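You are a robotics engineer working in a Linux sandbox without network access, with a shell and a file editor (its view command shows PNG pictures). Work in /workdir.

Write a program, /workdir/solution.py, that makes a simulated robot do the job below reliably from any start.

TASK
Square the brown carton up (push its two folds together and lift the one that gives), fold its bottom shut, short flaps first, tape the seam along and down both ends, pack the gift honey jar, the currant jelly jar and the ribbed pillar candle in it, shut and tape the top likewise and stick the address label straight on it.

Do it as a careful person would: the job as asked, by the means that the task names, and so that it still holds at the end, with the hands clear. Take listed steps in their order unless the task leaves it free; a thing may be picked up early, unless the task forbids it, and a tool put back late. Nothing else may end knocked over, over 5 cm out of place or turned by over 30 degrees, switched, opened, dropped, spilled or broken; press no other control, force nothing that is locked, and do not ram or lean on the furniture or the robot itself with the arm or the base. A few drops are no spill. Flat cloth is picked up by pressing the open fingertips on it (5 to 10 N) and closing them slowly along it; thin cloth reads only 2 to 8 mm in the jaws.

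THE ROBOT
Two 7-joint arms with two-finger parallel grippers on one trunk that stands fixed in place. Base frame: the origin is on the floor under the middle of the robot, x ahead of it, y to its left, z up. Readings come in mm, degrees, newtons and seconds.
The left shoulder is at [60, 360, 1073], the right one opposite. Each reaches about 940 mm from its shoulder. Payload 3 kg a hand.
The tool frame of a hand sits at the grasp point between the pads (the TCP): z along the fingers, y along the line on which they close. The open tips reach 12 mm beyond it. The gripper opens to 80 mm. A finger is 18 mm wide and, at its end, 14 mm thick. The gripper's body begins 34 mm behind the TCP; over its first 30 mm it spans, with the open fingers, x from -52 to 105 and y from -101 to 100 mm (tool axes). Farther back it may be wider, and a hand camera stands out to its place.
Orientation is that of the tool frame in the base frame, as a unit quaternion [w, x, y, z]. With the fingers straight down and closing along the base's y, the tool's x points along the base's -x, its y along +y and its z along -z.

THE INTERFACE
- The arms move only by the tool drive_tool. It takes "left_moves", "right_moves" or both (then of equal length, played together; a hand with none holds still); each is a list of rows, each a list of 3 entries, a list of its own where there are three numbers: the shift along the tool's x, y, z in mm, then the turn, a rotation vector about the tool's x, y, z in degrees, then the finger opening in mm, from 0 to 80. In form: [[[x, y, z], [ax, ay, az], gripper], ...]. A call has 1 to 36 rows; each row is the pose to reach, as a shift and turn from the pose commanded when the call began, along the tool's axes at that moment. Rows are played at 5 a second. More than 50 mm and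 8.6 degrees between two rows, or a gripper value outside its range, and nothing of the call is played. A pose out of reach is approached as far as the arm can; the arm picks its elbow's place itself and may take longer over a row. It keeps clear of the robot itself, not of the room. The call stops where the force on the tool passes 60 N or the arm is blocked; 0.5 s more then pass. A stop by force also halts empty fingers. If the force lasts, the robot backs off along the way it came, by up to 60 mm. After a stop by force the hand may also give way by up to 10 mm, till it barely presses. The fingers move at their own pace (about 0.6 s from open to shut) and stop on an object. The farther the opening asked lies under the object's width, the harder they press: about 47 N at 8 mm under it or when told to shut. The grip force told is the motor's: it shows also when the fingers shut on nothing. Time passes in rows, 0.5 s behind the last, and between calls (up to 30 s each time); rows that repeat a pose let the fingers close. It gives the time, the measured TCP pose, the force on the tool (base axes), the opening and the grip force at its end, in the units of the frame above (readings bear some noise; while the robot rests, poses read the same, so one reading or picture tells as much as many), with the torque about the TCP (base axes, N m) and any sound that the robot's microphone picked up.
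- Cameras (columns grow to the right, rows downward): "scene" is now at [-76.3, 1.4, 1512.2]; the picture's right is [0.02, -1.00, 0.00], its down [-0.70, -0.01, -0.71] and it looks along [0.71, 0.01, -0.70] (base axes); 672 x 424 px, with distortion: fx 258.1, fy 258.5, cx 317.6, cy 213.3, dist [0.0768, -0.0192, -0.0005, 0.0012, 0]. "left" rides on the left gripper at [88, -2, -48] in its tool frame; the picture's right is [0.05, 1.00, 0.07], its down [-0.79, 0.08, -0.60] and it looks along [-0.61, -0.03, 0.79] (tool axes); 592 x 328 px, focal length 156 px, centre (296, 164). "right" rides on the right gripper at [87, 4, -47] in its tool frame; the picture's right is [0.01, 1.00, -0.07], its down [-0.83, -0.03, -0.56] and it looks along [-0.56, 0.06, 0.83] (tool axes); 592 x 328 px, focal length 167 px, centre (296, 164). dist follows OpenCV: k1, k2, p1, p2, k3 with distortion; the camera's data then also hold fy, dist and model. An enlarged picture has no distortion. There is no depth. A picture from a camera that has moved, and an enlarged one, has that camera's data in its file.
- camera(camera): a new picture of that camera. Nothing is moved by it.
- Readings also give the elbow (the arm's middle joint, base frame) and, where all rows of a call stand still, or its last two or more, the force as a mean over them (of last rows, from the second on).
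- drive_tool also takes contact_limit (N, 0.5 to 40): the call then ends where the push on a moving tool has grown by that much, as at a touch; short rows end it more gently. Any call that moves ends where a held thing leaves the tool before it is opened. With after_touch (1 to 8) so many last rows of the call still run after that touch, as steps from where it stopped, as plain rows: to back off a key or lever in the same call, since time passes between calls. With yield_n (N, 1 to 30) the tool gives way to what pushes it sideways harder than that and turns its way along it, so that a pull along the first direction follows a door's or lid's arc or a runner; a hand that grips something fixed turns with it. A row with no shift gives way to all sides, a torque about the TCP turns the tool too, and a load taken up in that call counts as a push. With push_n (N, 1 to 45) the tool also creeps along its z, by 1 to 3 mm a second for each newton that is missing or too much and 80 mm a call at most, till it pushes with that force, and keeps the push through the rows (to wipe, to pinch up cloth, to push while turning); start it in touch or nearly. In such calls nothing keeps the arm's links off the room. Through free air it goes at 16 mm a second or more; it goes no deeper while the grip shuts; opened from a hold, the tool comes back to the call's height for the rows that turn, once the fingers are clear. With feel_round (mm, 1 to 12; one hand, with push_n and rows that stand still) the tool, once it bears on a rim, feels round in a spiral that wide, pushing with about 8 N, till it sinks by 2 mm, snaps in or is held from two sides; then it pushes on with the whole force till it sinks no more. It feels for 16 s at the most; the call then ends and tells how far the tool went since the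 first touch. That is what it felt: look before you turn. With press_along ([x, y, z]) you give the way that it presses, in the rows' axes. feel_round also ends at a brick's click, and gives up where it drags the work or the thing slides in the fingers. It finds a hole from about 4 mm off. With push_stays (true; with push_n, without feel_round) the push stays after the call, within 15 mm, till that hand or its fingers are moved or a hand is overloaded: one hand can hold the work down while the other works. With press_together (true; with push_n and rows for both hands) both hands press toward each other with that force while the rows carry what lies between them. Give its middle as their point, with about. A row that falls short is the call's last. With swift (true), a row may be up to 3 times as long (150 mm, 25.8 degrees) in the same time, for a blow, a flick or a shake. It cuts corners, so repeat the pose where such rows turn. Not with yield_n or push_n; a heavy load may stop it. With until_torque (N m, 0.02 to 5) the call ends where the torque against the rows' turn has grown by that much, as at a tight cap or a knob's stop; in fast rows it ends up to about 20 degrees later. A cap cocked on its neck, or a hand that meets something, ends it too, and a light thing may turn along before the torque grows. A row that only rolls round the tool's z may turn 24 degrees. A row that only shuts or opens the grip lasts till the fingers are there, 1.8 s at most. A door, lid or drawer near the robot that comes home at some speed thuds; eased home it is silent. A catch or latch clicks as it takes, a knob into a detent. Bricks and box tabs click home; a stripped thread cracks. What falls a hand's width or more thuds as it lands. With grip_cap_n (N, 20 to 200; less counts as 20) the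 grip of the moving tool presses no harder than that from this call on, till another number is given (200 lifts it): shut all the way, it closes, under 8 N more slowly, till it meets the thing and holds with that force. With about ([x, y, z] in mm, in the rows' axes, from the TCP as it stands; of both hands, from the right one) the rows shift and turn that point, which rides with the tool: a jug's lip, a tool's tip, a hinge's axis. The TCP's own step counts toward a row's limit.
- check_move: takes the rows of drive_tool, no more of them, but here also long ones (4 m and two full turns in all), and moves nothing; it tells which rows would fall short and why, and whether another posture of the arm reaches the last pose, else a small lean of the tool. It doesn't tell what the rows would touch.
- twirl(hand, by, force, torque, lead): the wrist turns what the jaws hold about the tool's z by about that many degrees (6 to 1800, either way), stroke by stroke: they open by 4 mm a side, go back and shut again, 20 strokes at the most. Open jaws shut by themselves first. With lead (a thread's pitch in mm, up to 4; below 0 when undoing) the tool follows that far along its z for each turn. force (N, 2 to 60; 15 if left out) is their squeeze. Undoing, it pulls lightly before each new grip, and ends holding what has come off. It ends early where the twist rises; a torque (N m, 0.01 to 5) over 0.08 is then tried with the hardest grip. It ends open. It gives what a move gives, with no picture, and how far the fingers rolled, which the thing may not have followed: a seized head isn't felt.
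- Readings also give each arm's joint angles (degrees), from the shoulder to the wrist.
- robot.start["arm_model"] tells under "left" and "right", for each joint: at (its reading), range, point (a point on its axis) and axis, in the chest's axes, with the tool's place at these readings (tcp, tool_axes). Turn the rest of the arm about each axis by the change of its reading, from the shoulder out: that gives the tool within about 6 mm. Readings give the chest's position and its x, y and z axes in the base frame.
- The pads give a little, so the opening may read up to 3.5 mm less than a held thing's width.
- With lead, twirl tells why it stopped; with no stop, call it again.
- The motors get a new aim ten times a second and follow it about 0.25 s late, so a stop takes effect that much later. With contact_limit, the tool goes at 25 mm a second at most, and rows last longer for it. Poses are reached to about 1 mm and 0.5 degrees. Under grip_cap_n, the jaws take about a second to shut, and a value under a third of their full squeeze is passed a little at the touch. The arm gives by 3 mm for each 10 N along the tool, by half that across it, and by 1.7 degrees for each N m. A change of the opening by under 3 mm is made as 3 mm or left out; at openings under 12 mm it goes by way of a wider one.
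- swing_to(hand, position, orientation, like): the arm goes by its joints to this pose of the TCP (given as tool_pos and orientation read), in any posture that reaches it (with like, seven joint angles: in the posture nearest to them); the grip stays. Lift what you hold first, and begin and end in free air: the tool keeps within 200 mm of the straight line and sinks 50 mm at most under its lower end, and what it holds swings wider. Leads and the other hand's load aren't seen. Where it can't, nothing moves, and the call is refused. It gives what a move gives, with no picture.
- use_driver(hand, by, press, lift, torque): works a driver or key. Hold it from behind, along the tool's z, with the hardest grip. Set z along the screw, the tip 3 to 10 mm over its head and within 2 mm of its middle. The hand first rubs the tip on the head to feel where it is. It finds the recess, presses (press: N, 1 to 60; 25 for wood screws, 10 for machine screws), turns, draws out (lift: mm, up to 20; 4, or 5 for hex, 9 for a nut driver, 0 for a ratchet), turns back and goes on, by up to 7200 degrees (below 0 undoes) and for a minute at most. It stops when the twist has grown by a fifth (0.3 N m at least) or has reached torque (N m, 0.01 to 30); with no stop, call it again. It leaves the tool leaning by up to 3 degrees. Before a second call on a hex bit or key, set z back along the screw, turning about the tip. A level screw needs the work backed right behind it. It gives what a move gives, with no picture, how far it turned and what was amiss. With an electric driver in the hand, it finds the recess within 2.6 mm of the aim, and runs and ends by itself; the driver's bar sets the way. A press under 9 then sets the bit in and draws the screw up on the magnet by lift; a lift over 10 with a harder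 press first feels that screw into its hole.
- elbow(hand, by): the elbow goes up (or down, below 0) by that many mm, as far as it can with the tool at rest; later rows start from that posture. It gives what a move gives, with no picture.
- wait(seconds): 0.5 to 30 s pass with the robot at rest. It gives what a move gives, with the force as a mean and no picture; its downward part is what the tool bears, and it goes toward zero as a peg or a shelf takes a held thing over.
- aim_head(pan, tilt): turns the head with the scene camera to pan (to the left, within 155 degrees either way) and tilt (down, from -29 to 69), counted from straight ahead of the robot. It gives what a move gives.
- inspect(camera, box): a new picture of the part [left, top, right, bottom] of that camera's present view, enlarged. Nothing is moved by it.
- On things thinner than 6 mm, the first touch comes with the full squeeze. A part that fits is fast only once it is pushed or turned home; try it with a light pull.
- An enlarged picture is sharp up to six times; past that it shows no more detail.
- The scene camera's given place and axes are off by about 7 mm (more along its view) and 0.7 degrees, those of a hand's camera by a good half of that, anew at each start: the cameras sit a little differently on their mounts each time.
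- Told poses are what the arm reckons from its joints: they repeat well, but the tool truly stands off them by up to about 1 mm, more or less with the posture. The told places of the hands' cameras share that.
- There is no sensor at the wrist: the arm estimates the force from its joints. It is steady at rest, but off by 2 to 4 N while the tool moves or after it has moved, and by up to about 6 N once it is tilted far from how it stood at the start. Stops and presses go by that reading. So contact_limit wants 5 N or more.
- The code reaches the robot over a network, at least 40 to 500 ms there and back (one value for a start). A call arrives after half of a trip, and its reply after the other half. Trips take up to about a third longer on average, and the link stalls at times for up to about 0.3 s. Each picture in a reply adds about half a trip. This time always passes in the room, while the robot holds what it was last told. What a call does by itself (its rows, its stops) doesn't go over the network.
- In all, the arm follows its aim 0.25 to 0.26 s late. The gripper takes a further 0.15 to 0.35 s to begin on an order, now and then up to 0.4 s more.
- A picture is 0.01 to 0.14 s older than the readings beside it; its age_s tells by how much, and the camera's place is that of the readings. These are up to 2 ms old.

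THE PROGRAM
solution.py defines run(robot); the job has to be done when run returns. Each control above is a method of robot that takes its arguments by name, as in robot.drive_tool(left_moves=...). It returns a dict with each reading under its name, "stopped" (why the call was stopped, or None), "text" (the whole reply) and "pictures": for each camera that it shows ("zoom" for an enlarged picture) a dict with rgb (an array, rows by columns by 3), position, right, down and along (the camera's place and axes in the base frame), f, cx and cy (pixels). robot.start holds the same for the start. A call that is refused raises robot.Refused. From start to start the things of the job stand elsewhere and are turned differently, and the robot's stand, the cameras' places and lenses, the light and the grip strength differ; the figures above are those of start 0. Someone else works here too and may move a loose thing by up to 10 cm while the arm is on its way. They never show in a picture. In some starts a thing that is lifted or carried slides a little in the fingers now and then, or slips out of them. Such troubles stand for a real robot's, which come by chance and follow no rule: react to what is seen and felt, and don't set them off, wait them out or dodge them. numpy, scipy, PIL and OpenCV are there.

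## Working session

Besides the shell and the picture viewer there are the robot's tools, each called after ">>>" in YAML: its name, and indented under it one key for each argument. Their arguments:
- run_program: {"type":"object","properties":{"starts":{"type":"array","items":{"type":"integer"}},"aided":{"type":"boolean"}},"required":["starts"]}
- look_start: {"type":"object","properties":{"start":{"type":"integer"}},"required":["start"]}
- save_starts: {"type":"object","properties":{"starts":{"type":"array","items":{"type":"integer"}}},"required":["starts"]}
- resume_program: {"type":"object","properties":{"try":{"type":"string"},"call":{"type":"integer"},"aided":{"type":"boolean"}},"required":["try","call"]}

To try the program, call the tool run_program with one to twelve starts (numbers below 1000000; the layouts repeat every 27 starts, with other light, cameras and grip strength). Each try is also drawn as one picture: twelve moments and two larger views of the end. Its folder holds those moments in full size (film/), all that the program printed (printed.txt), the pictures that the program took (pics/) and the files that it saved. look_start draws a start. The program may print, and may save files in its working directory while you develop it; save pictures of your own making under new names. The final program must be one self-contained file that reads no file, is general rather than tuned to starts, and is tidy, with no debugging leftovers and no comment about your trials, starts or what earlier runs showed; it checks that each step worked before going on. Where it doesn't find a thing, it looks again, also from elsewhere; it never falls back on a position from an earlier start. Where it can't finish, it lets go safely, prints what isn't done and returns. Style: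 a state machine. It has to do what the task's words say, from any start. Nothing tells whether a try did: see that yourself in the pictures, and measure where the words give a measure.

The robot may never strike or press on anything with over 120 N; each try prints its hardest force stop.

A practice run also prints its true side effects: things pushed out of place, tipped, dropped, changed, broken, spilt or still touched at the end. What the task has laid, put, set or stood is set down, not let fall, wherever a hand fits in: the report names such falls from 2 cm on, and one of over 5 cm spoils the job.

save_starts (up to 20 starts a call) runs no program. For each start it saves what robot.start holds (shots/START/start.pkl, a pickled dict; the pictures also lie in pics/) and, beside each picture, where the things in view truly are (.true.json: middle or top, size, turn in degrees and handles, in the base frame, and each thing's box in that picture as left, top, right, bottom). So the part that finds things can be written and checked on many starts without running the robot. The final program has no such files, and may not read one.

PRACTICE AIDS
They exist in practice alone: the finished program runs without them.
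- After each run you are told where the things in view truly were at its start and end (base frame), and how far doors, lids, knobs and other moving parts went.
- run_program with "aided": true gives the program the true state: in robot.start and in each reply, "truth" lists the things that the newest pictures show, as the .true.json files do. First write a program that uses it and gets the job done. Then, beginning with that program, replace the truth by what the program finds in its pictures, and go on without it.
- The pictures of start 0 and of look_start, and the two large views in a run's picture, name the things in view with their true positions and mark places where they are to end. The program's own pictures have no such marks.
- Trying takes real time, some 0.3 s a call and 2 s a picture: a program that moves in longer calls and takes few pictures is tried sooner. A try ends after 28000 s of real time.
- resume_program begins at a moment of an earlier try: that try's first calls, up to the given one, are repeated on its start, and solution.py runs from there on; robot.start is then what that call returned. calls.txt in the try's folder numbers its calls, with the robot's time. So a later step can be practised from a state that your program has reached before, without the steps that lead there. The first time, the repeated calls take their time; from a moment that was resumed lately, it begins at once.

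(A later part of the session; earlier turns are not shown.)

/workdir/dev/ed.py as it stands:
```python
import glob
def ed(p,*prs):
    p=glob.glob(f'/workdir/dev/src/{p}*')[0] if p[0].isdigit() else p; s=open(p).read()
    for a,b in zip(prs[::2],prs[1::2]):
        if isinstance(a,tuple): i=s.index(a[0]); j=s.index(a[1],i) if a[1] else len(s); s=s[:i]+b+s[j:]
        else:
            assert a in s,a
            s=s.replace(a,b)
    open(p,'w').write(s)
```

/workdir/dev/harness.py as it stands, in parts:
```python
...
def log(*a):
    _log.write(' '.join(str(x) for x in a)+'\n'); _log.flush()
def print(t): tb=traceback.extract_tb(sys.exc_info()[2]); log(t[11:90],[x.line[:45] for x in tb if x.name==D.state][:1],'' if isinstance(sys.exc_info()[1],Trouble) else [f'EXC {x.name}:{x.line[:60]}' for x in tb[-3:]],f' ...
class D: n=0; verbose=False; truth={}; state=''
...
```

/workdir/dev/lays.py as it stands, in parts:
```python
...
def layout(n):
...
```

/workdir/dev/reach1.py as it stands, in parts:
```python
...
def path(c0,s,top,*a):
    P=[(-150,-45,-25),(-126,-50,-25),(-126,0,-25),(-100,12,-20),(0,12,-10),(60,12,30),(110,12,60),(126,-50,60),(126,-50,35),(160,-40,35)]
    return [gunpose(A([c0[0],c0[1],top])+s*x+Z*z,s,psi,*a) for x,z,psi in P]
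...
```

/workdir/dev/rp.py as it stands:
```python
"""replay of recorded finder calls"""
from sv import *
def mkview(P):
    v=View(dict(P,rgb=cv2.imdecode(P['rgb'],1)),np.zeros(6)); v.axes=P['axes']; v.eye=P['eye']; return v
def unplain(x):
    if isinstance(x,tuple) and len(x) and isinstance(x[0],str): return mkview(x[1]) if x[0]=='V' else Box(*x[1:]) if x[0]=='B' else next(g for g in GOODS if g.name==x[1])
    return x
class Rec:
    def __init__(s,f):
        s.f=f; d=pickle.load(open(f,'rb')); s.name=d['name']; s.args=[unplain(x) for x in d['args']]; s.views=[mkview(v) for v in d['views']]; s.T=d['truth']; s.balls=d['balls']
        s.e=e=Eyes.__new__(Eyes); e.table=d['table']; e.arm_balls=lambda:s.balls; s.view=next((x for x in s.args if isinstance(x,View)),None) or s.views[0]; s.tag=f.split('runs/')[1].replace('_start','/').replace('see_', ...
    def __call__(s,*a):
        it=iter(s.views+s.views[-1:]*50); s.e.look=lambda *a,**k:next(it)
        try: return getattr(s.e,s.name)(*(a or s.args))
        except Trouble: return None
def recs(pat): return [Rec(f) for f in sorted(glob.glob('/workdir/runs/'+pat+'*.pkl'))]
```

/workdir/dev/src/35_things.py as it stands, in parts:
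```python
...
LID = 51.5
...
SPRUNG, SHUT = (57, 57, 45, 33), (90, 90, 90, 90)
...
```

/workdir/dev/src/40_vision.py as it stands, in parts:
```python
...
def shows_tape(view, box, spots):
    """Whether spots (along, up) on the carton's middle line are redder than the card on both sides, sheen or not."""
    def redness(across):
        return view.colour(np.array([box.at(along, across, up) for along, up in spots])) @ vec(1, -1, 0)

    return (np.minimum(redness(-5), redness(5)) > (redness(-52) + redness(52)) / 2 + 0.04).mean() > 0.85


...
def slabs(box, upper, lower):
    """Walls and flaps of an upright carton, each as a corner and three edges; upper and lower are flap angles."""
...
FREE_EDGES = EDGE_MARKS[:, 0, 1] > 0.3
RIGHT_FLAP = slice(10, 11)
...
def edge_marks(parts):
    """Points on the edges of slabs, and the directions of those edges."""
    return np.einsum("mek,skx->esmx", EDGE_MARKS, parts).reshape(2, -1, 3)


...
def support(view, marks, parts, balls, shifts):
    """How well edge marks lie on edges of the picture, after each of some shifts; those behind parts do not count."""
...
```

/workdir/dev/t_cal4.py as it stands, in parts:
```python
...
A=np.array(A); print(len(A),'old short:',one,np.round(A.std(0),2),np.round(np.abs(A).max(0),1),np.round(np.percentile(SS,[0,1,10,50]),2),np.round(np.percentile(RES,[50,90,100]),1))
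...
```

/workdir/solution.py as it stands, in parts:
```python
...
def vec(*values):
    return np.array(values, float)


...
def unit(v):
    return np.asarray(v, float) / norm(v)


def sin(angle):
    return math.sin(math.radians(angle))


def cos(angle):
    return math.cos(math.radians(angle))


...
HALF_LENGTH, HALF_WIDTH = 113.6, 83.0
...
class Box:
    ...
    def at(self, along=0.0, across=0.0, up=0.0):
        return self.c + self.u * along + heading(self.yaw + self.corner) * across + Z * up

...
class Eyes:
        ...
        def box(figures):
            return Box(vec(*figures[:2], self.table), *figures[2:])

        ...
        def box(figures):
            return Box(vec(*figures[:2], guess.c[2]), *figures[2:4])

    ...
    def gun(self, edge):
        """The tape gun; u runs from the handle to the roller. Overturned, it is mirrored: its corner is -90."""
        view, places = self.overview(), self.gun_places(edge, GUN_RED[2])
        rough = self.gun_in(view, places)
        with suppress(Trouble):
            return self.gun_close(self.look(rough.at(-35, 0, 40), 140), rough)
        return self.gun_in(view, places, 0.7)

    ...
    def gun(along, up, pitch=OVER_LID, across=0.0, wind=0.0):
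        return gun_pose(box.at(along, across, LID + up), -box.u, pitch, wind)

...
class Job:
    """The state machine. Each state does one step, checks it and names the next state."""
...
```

View /tmp/m.png

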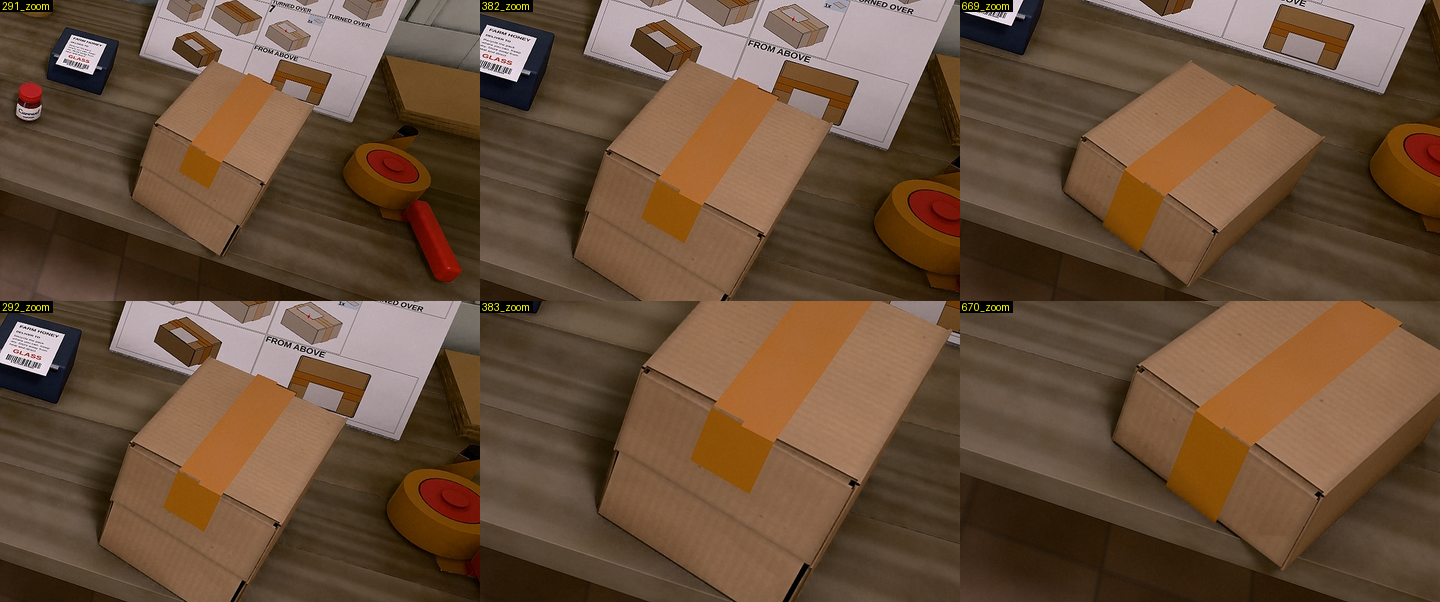

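```bash
cd /workdir/dev; ls ../runs/151_start672390/pics | grep "^29.*png" | tr '\n' ' '; cat > t_shut.py <<'E'
from rp import *
import builtins; print=builtins.print
R=[]
for f in sorted(glob.glob('/workdir/runs/1[0-9]*/see_*_is_shut_.pkl'))[-150:]:
    r=Rec(f); b=r.args[0]; A=range(-84,67,3)
    S=[support(r.view,edge_marks(p[RIGHT_FLAP])[:,FREE_EDGES],p,r.balls,np.zeros((1,3)))[0] for p in(slabs(b,(90,90,90,a),SHUT) for a in A)]
    R.append((round(max(S),2),A[np.argmax(S)],bool(shows_tape(r.view,b,[(a,LID) for a in range(-100,101,10)])),r.tag[:15]))
R.sort(); print(len(R),R[len(R)//2],*[' '.join(map(str,x)) for x in R[-16:]],sep='\n')
E
timeout 300 python t_shut.py
```

```text
291_zoom.png 292_zoom.png 294_zoom.png 150
(np.float32(0.32), 63, False, '124/217/0212_is')
0.46 -9 True 130/229/0310_is
0.46 -9 True 134/263/0264_is
0.47 -15 True 124/219/0301_is
0.47 -12 True 130/225/0535_is
0.47 -12 True 130/230/0576_is
0.47 -9 True 134/240/0274_is
0.47 -6 True 130/226/0263_is
0.49 -15 True 130/223/0542_is
0.49 -9 True 134/49/0299_is_
0.5 -15 True 134/237/0539_is
0.5 -9 True 130/225/0243_is
0.54 -12 True 124/217/0290_is
0.55 -9 True 134/241/0295_is
0.76 -69 False 130/230/0178_is
0.79 -69 False 126/200/0183_is
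0.79 -69 False 127/218/0233_is
```

```bash
cd /workdir/dev; sed -i 's/r.tag\[:15\]))/r.tag[:15],round(90-math.degrees(math.atan2((s:=r.view.eye-b.at(0,-HALF_WIDTH,LID))[2],s@b.v))),round(max(x for x,a in zip(S,A) if abs(unit(s)@(b.v*cos(a)-Z*sin(a)))>0.05),2)))/' t_shut.py; echo "print(sorted(float(x[-1]) for x in R)[-8:])" >> t_shut.py; timeout 300 python t_shut.py; grep -n "^def leaning" -A4 src/10_base.py
```

```text
150
(np.float32(0.32), 63, False, '124/217/0212_is', -12, np.float32(0.32))
0.46 -9 True 130/229/0310_is -9 0.26
0.46 -9 True 134/263/0264_is -7 0.32
0.47 -15 True 124/219/0301_is -13 0.27
0.47 -12 True 130/225/0535_is -10 0.25
0.47 -12 True 130/230/0576_is -12 0.24
0.47 -9 True 134/240/0274_is -6 0.28
0.47 -6 True 130/226/0263_is -4 0.26
0.49 -15 True 130/223/0542_is -14 0.31
0.49 -9 True 134/49/0299_is_ -9 0.31
0.5 -15 True 134/237/0539_is -14 0.2
0.5 -9 True 130/225/0243_is -6 0.42
0.54 -12 True 124/217/0290_is -11 0.25
0.55 -9 True 134/241/0295_is -8 0.28
0.76 -69 False 130/230/0178_is -10 0.76
0.79 -69 False 126/200/0183_is -10 0.79
0.79 -69 False 127/218/0233_is -13 0.79
[0.33000001311302185, 0.3400000035762787, 0.3499999940395355, 0.3799999952316284, 0.41999998688697815, 0.7599999904632568, 0.7900000214576721, 0.7900000214576721]
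85:def leaning(toward, angle):
86-    """The fingers' direction when the back of the hand leans toward a level direction."""
87-    return -Z * cos(angle) - toward * sin(angle)
88-
89-
```

```bash
cd /workdir/dev; cat > e1.py <<'E'
from ed import ed
ed('45','''shows at no open angle."""''','''shows at no open angle. Edge-on, it looks like its fold."""''',
'''        shapes = [slabs(box, (90, 90, 90, angle), SHUT) for angle in range(-84, 67, 3)]
''','''        sight = unit(view.eye - box.at(0, -HALF_WIDTH, LID))
        shapes = [slabs(box, (90, 90, 90, angle), SHUT) for angle in range(-84, 67, 3)
                  if abs(sight @ (box.v * cos(angle) - Z * sin(angle))) > 0.05]
''')
E
python e1.py; cat src/*.py > ../solution.py; python lint.py 20; python - <<'E'
import sys; sys.path.insert(0,'/workdir/dev')
from rp import *
import builtins
builtins.print([Rec(glob.glob('/workdir/runs/'+p+'_is_shut_.pkl')[0])() for p in('134_start241/see_0295','130_start230/see_0178')])
E
cp ../solution.py bak/final_154.py; rm -rf bak/src_154; cp -r src bak/src_154; diff ../solution.py bak/final_150.py | grep -c '^<'
```

```text
[('long', 1013, 123)]
[True, False]
30
```

>>> run_program:
  starts: [815729,481766,672390]

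```text
start 815729: the program ran to its end; ended at 1466 s after 684 calls; force stops 0; side effects: none; picture: runs/154_start815729/film.png
truly, at the start (base frame, mm): gift honey jar middle [814.0, 135.0, 783.0], turned 177.0 degrees; brown carton inside top [729.0, -196.0, 831.0], turned -103.0 degrees; currant jelly jar middle [656.0, 23.0, 783.0], turned 64.0 degrees; ribbed pillar candle middle [703.0, 75.0, 778.0], turned -101.0 degrees; address label middle [830.0, 26.0, 823.0], turned -85.0 degrees; parcel string ball middle [796.0, 331.0, 778.0], turned -116.0 degrees; label feeder middle [856.0, 28.0, 785.0], turned -85.0 degrees; brown carton back bottom flap middle [648.0, -341.0, 759.0], turned to 0.0 degrees (shut 90.0, open 0.0); brown carton right bottom flap middle [645.0, -372.0, 752.0], turned to -0.0 degrees (shut 90.0, open 0.0); brown carton front bottom flap middle [684.0, -185.0, 750.0], turned to 0.0 degrees (shut 90.0, open 0.0)
truly, at the end (base frame, mm): brown carton middle [723.0, -80.0, 798.0], turned -30.0 degrees; gift honey jar middle [639.0, -135.0, 790.0], turned 176.0 degrees; brown carton inside top [682.0, -151.0, 756.0], turned -30.0 degrees; currant jelly jar middle [719.0, -181.0, 790.0], turned -119.0 degrees; ribbed pillar candle middle [703.0, -120.0, 781.0], turned -104.0 degrees; address label middle [699.0, -117.0, 848.0], turned -120.0 degrees
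truly, parts that move: brown carton back bottom flap turns from 90 (shut) to 0 (open) degrees: 0 at the start, -5.7 to 90.3 on the way, 90 at the end; brown carton right bottom flap turns from 90 (shut) to 0 (open) degrees: -0 at the start, -0 to 117.2 on the way, 89.7 at the end; brown carton front bottom flap turns from 90 (shut) to 0 (open) degrees: 0 at the start, -134.3 to 90.3 on the way, 90 at the end; brown carton left bottom flap turns from 90 (shut) to 0 (open) degrees: 0 at the start, -1 to 114.9 on the way, 89.7 at the end; brown carton left wall turns from 90 (shut) to 0 (open) degrees: 2 at the start, 2 to 135 on the way, 88.6 at the end; brown carton back wall turns from 90 (shut) to 0 (open) degrees: 178 at the start, 45 to 178 on the way, 91.4 at the end; brown carton back top flap turns from 90 (shut) to 0 (open) degrees: 0 at the start, -132.3 to 90.3 on the way, 90.1 at the end; brown carton left top flap turns from 90 (shut) to 0 (open) degrees: 0 at the start, -41.2 to 101 on the way, 89.9 at the end
Trouble in pack: stopped in row 3 (right hand): the held thing left the tool; the commanded pose is now the measured one
The parcel is ready.

start 481766: the program ran to its end; ended at 1441 s after 629 calls; force stops 0; side effects: none; picture: runs/154_start481766/film.png
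truly, at the start (base frame, mm): brown carton middle [770.0, -205.0, 750.0], turned -103.0 degrees; gift honey jar middle [814.0, 135.0, 783.0], turned 177.0 degrees; brown carton inside top [729.0, -196.0, 831.0], turned -103.0 degrees; currant jelly jar middle [656.0, 23.0, 783.0], turned 64.0 degrees; ribbed pillar candle middle [703.0, 75.0, 778.0], turned -101.0 degrees; address label middle [830.0, 26.0, 823.0], turned -85.0 degrees; brown carton back bottom flap middle [648.0, -341.0, 759.0], turned to 0.0 degrees (shut 90.0, open 0.0); brown carton right bottom flap middle [645.0, -372.0, 752.0], turned to -0.0 degrees (shut 90.0, open 0.0); brown carton front bottom flap middle [684.0, -185.0, 750.0], turned to 0.0 degrees (shut 90.0, open 0.0); parcel string ball middle [796.0, 331.0, 778.0], turned -116.0 degrees; brown carton left bottom flap middle [694.0, -157.0, 756.0], turned to 0.0 degrees (shut 90.0, open 0.0); brown carton back wall middle [735.0, -361.0, 759.0], turned to 178.0 degrees (shut 90.0, open 0.0); brown carton left wall middle [777.0, -176.0, 756.0], turned to 2.0 degrees (shut 90.0, open 0.0); label feeder middle [856.0, 28.0, 785.0], turned -85.0 degrees; brown carton back top flap middle [821.0, -381.0, 759.0], turned to 0.0 degrees (shut 90.0, open 0.0)
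truly, at the end (base frame, mm): brown carton middle [721.0, -81.0, 798.0], turned -30.0 degrees; gift honey jar middle [637.0, -136.0, 790.0], turned 86.0 degrees; brown carton inside top [679.0, -151.0, 756.0], turned -30.0 degrees; currant jelly jar middle [720.0, -183.0, 790.0], turned 60.0 degrees; ribbed pillar candle middle [701.0, -119.0, 781.0], turned -102.0 degrees; address label middle [700.0, -118.0, 848.0], turned -120.0 degrees
truly, parts that move: brown carton back bottom flap turns from 90 (shut) to 0 (open) degrees: 0 at the start, -3 to 90.3 on the way, 90 at the end; brown carton right bottom flap turns from 90 (shut) to 0 (open) degrees: -0 at the start, -0 to 113.1 on the way, 89.7 at the end; brown carton front bottom flap turns from 90 (shut) to 0 (open) degrees: 0 at the start, -133.5 to 90.3 on the way, 90 at the end; brown carton left bottom flap turns from 90 (shut) to 0 (open) degrees: 0 at the start, 0 to 115.1 on the way, 89.7 at the end; brown carton back wall turns from 90 (shut) to 0 (open) degrees: 178 at the start, 45 to 178 on the way, 91.9 at the end; brown carton left wall turns from 90 (shut) to 0 (open) degrees: 2 at the start, 2 to 135 on the way, 88.1 at the end; brown carton back top flap turns from 90 (shut) to 0 (open) degrees: 0 at the start, -132.3 to 90.3 on the way, 90.1 at the end; brown carton front top flap turns from 90 (shut) to 0 (open) degrees: 0 at the start, -98.1 to 90.3 on the way, 90.2 at the end
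The parcel is ready.

start 672390: the program ran to its end; ended at 1215 s after 566 calls; force stops 0; side effects: none; picture: runs/154_start672390/film.png
truly, at the start (base frame, mm): gift honey jar middle [807.0, 313.0, 765.0], turned -30.0 degrees; brown carton inside top [646.0, -42.0, 814.0], turned -86.0 degrees; currant jelly jar middle [709.0, 159.0, 765.0], turned -72.0 degrees; ribbed pillar candle middle [638.0, 316.0, 760.0], turned -141.0 degrees; address label middle [903.0, 125.0, 805.0], turned -94.0 degrees; brown carton back wall middle [699.0, -198.0, 741.0], turned to 178.0 degrees (shut 90.0, open 0.0); brown carton back bottom flap middle [611.0, -204.0, 741.0], turned to 0.0 degrees (shut 90.0, open 0.0); brown carton back top flap middle [788.0, -192.0, 741.0], turned to 0.0 degrees (shut 90.0, open 0.0); brown carton front bottom flap middle [599.0, -45.0, 732.0], turned to 0.0 degrees (shut 90.0, open 0.0); brown carton left wall middle [686.0, -9.0, 739.0], turned to 2.0 degrees (shut 90.0, open 0.0); brown carton left bottom flap middle [601.0, -15.0, 739.0], turned to 0.0 degrees (shut 90.0, open 0.0); brown carton front top flap middle [776.0, -32.0, 732.0], turned to 0.0 degrees (shut 90.0, open 0.0); brown carton left top flap middle [770.0, -2.0, 739.0], turned to 0.0 degrees (shut 90.0, open 0.0); red tape gun middle [791.0, -439.0, 759.0], turned 8.0 degrees
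truly, at the end (base frame, mm): brown carton middle [738.0, -76.0, 780.0], turned -29.0 degrees; gift honey jar middle [733.0, -176.0, 772.0], turned 140.0 degrees; brown carton inside top [699.0, -147.0, 738.0], turned -29.0 degrees; currant jelly jar middle [655.0, -136.0, 772.0], turned -82.0 degrees; ribbed pillar candle middle [720.0, -117.0, 764.0], turned -150.0 degrees; address label middle [712.0, -112.0, 830.0], turned -118.0 degrees
truly, parts that move: brown carton back wall turns from 90 (shut) to 0 (open) degrees: 178 at the start, 45 to 178 on the way, 91.4 at the end; brown carton back bottom flap turns from 90 (shut) to 0 (open) degrees: 0 at the start, -3.8 to 90.3 on the way, 90 at the end; brown carton back top flap turns from 90 (shut) to 0 (open) degrees: 0 at the start, -133.1 to 90.3 on the way, 90.1 at the end; brown carton front bottom flap turns from 90 (shut) to 0 (open) degrees: 0 at the start, -135.5 to 90.3 on the way, 90 at the end; brown carton left wall turns from 90 (shut) to 0 (open) degrees: 2 at the start, 2 to 135 on the way, 88.6 at the end; brown carton left bottom flap turns from 90 (shut) to 0 (open) degrees: 0 at the start, -0.6 to 115.7 on the way, 89.7 at the end; brown carton front top flap turns from 90 (shut) to 0 (open) degrees: 0 at the start, -96.8 to 90.3 on the way, 90.2 at the end; brown carton left top flap turns from 90 (shut) to 0 (open) degrees: 0 at the start, -32.1 to 101 on the way, 89.9 at the end
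The parcel is ready.
```

```bash
cd /workdir/dev; cat > e1.py <<'E'
from ed import ed
ed('45','''"""Whether the right long flap, which faces the camera, shows at no open angle. Edge-on, it looks like its fold."""''','''"""Whether the long flap that faces the camera shows at no open angle. Edge-on, it looks like its fold."""''')
E
python e1.py; cat src/*.py > ../solution.py; python lint.py 20; cp ../solution.py bak/final_156.py; rm -rf bak/src_156; cp -r src bak/src_156; ls ../runs/134_start241/st_*gun* ../runs/134_start263/st_*gun*
cat > x.py <<'E'
Job.handle_is_awkward=False
def off_home(s):
    g=s.eyes.gun(s.layout.edge); s.gun_home=D.home=replace(g,c=g.c+vec(-10,32,0),yaw=g.yaw-15); log('found',g.c,round(g.yaw),'home',D.home.c,round(D.home.yaw)); return 'find_gun'
Job.off_home=off_home
_fg=Job.find_gun
def find_gun(s):
    r=_fg(s); log('gun',s.gun.c,round(s.gun.yaw),r); return r
Job.find_gun=find_gun
E
N=$(ls ../runs/134_start241/st_*find_gun* | head -1 | sed 's/.*st_0*\([0-9]*\)_.*/\1/'); echo $N; python b.py -r 134/241 $N -s check_tape -f off_home
```

```text
[]
../runs/134_start241/st_0216_find_gun.pkl
../runs/134_start241/st_0218_fetch_gun.pkl
../runs/134_start241/st_0291_find_gun.pkl
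../runs/134_start241/st_0463_find_gun.pkl
../runs/134_start241/st_0465_fetch_gun.pkl
../runs/134_start241/st_0535_find_gun.pkl
../runs/134_start263/st_0185_find_gun.pkl
../runs/134_start263/st_0187_fetch_gun.pkl
../runs/134_start263/st_0260_find_gun.pkl
../runs/134_start263/st_0454_find_gun.pkl
../runs/134_start263/st_0456_fetch_gun.pkl
../runs/134_start263/st_0525_find_gun.pkl
216
resume 134_start241 call 216
ok
```

>>> resume_program:
  try: "134_start241"
  call: 216
  aided: true

```text
start 241: the program ran to its end; ended at 738 s after 82 calls; force stops 0; side effects: none; picture: runs/155_start241/film.png
truly, at the start (base frame, mm): brown carton middle [688.0, -150.0, 746.0], turned -84.0 degrees; gift honey jar middle [641.0, 241.0, 779.0], turned 21.0 degrees; brown carton inside top [646.0, -155.0, 828.0], turned -84.0 degrees; currant jelly jar middle [572.0, 112.0, 779.0], turned 30.0 degrees; ribbed pillar candle middle [659.0, 75.0, 774.0], turned -4.0 degrees; address label middle [806.0, 36.0, 820.0], turned -96.0 degrees; brown carton back bottom flap middle [617.0, -319.0, 756.0], turned to 0.0 degrees (shut 90.0, open 0.0); brown carton front bottom flap middle [599.0, -160.0, 746.0], turned to 0.0 degrees (shut 90.0, open 0.0); parcel string ball middle [745.0, 290.0, 775.0], turned -150.0 degrees; brown carton left bottom flap middle [600.0, -130.0, 753.0], turned to 0.0 degrees (shut 90.0, open 0.0); brown carton back wall middle [705.0, -309.0, 756.0], turned to 178.0 degrees (shut 90.0, open 0.0); brown carton left wall middle [684.0, -120.0, 753.0], turned to 2.0 degrees (shut 90.0, open 0.0); brown carton back top flap middle [794.0, -299.0, 756.0], turned to 0.0 degrees (shut 90.0, open 0.0); brown carton left top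 flap middle [769.0, -111.0, 753.0], turned to 0.0 degrees (shut 90.0, open 0.0); brown carton front top flap middle [776.0, -140.0, 746.0], turned to 0.0 degrees (shut 90.0, open 0.0); label feeder middle [832.0, 33.0, 782.0], turned -96.0 degrees
truly, at the end (base frame, mm): brown carton middle [640.0, -220.0, 873.0], turned -23.0 degrees; gift honey jar middle [641.0, 241.0, 779.0], turned 21.0 degrees; brown carton inside top [672.0, -145.0, 916.0], turned -23.0 degrees; currant jelly jar middle [581.0, 165.0, 780.0], turned 30.0 degrees; ribbed pillar candle middle [671.0, 131.0, 774.0], turned -4.0 degrees; address label middle [806.0, 36.0, 820.0], turned -96.0 degrees
truly, parts that move: brown carton back bottom flap turns from 90 (shut) to 0 (open) degrees: 0 at the start, -3.2 to 90.3 on the way, 90.3 at the end; brown carton front bottom flap turns from 90 (shut) to 0 (open) degrees: 0 at the start, -134.8 to 90.3 on the way, 90.1 at the end; brown carton left bottom flap turns from 90 (shut) to 0 (open) degrees: 0 at the start, -0.2 to 115.1 on the way, 90 at the end; brown carton back wall turns from 90 (shut) to 0 (open) degrees: 178 at the start, 45 to 178 on the way, 92.4 at the end; brown carton left wall turns from 90 (shut) to 0 (open) degrees: 2 at the start, 2 to 135 on the way, 87.6 at the end; brown carton back top flap turns from 90 (shut) to 0 (open) degrees: 0 at the start, -0.5 to 11.9 on the way, 1.4 at the end; brown carton left top flap turns from 90 (shut) to 0 (open) degrees: 0 at the start, 0 to 0.2 on the way, 0.2 at the end; brown carton front top flap turns from 90 (shut) to 0 (open) degrees: 0 at the start, -2.4 to 4.3 on the way, 0.5 at the end
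```

```bash
cd /workdir/dev; cat ../runs/155_*/log.txt | cut -c1-170; rm -f x.py; cat src/*.py > ../solution.py; cmp ../solution.py bak/final_156.py && echo clean
```

```text
=off_home@216
found [ 674. -585.  744.] -22 home [ 664. -553.  744.] -37
=find_gun@218
gun [ 674. -585.  744.] -22 fetch_gun
=fetch_gun@220
=tape@230
 [284] cut:3 r 473,-62,1042 F-7,2,-5 g22 heard: snap
=find_gun@294
gun [ 667. -552.  744.] -37 check_tape
== check_tape @296 t=735
    end  ('640,-220,873', -23.0, 90) ('672,-145,916', -23.0)
clean
```

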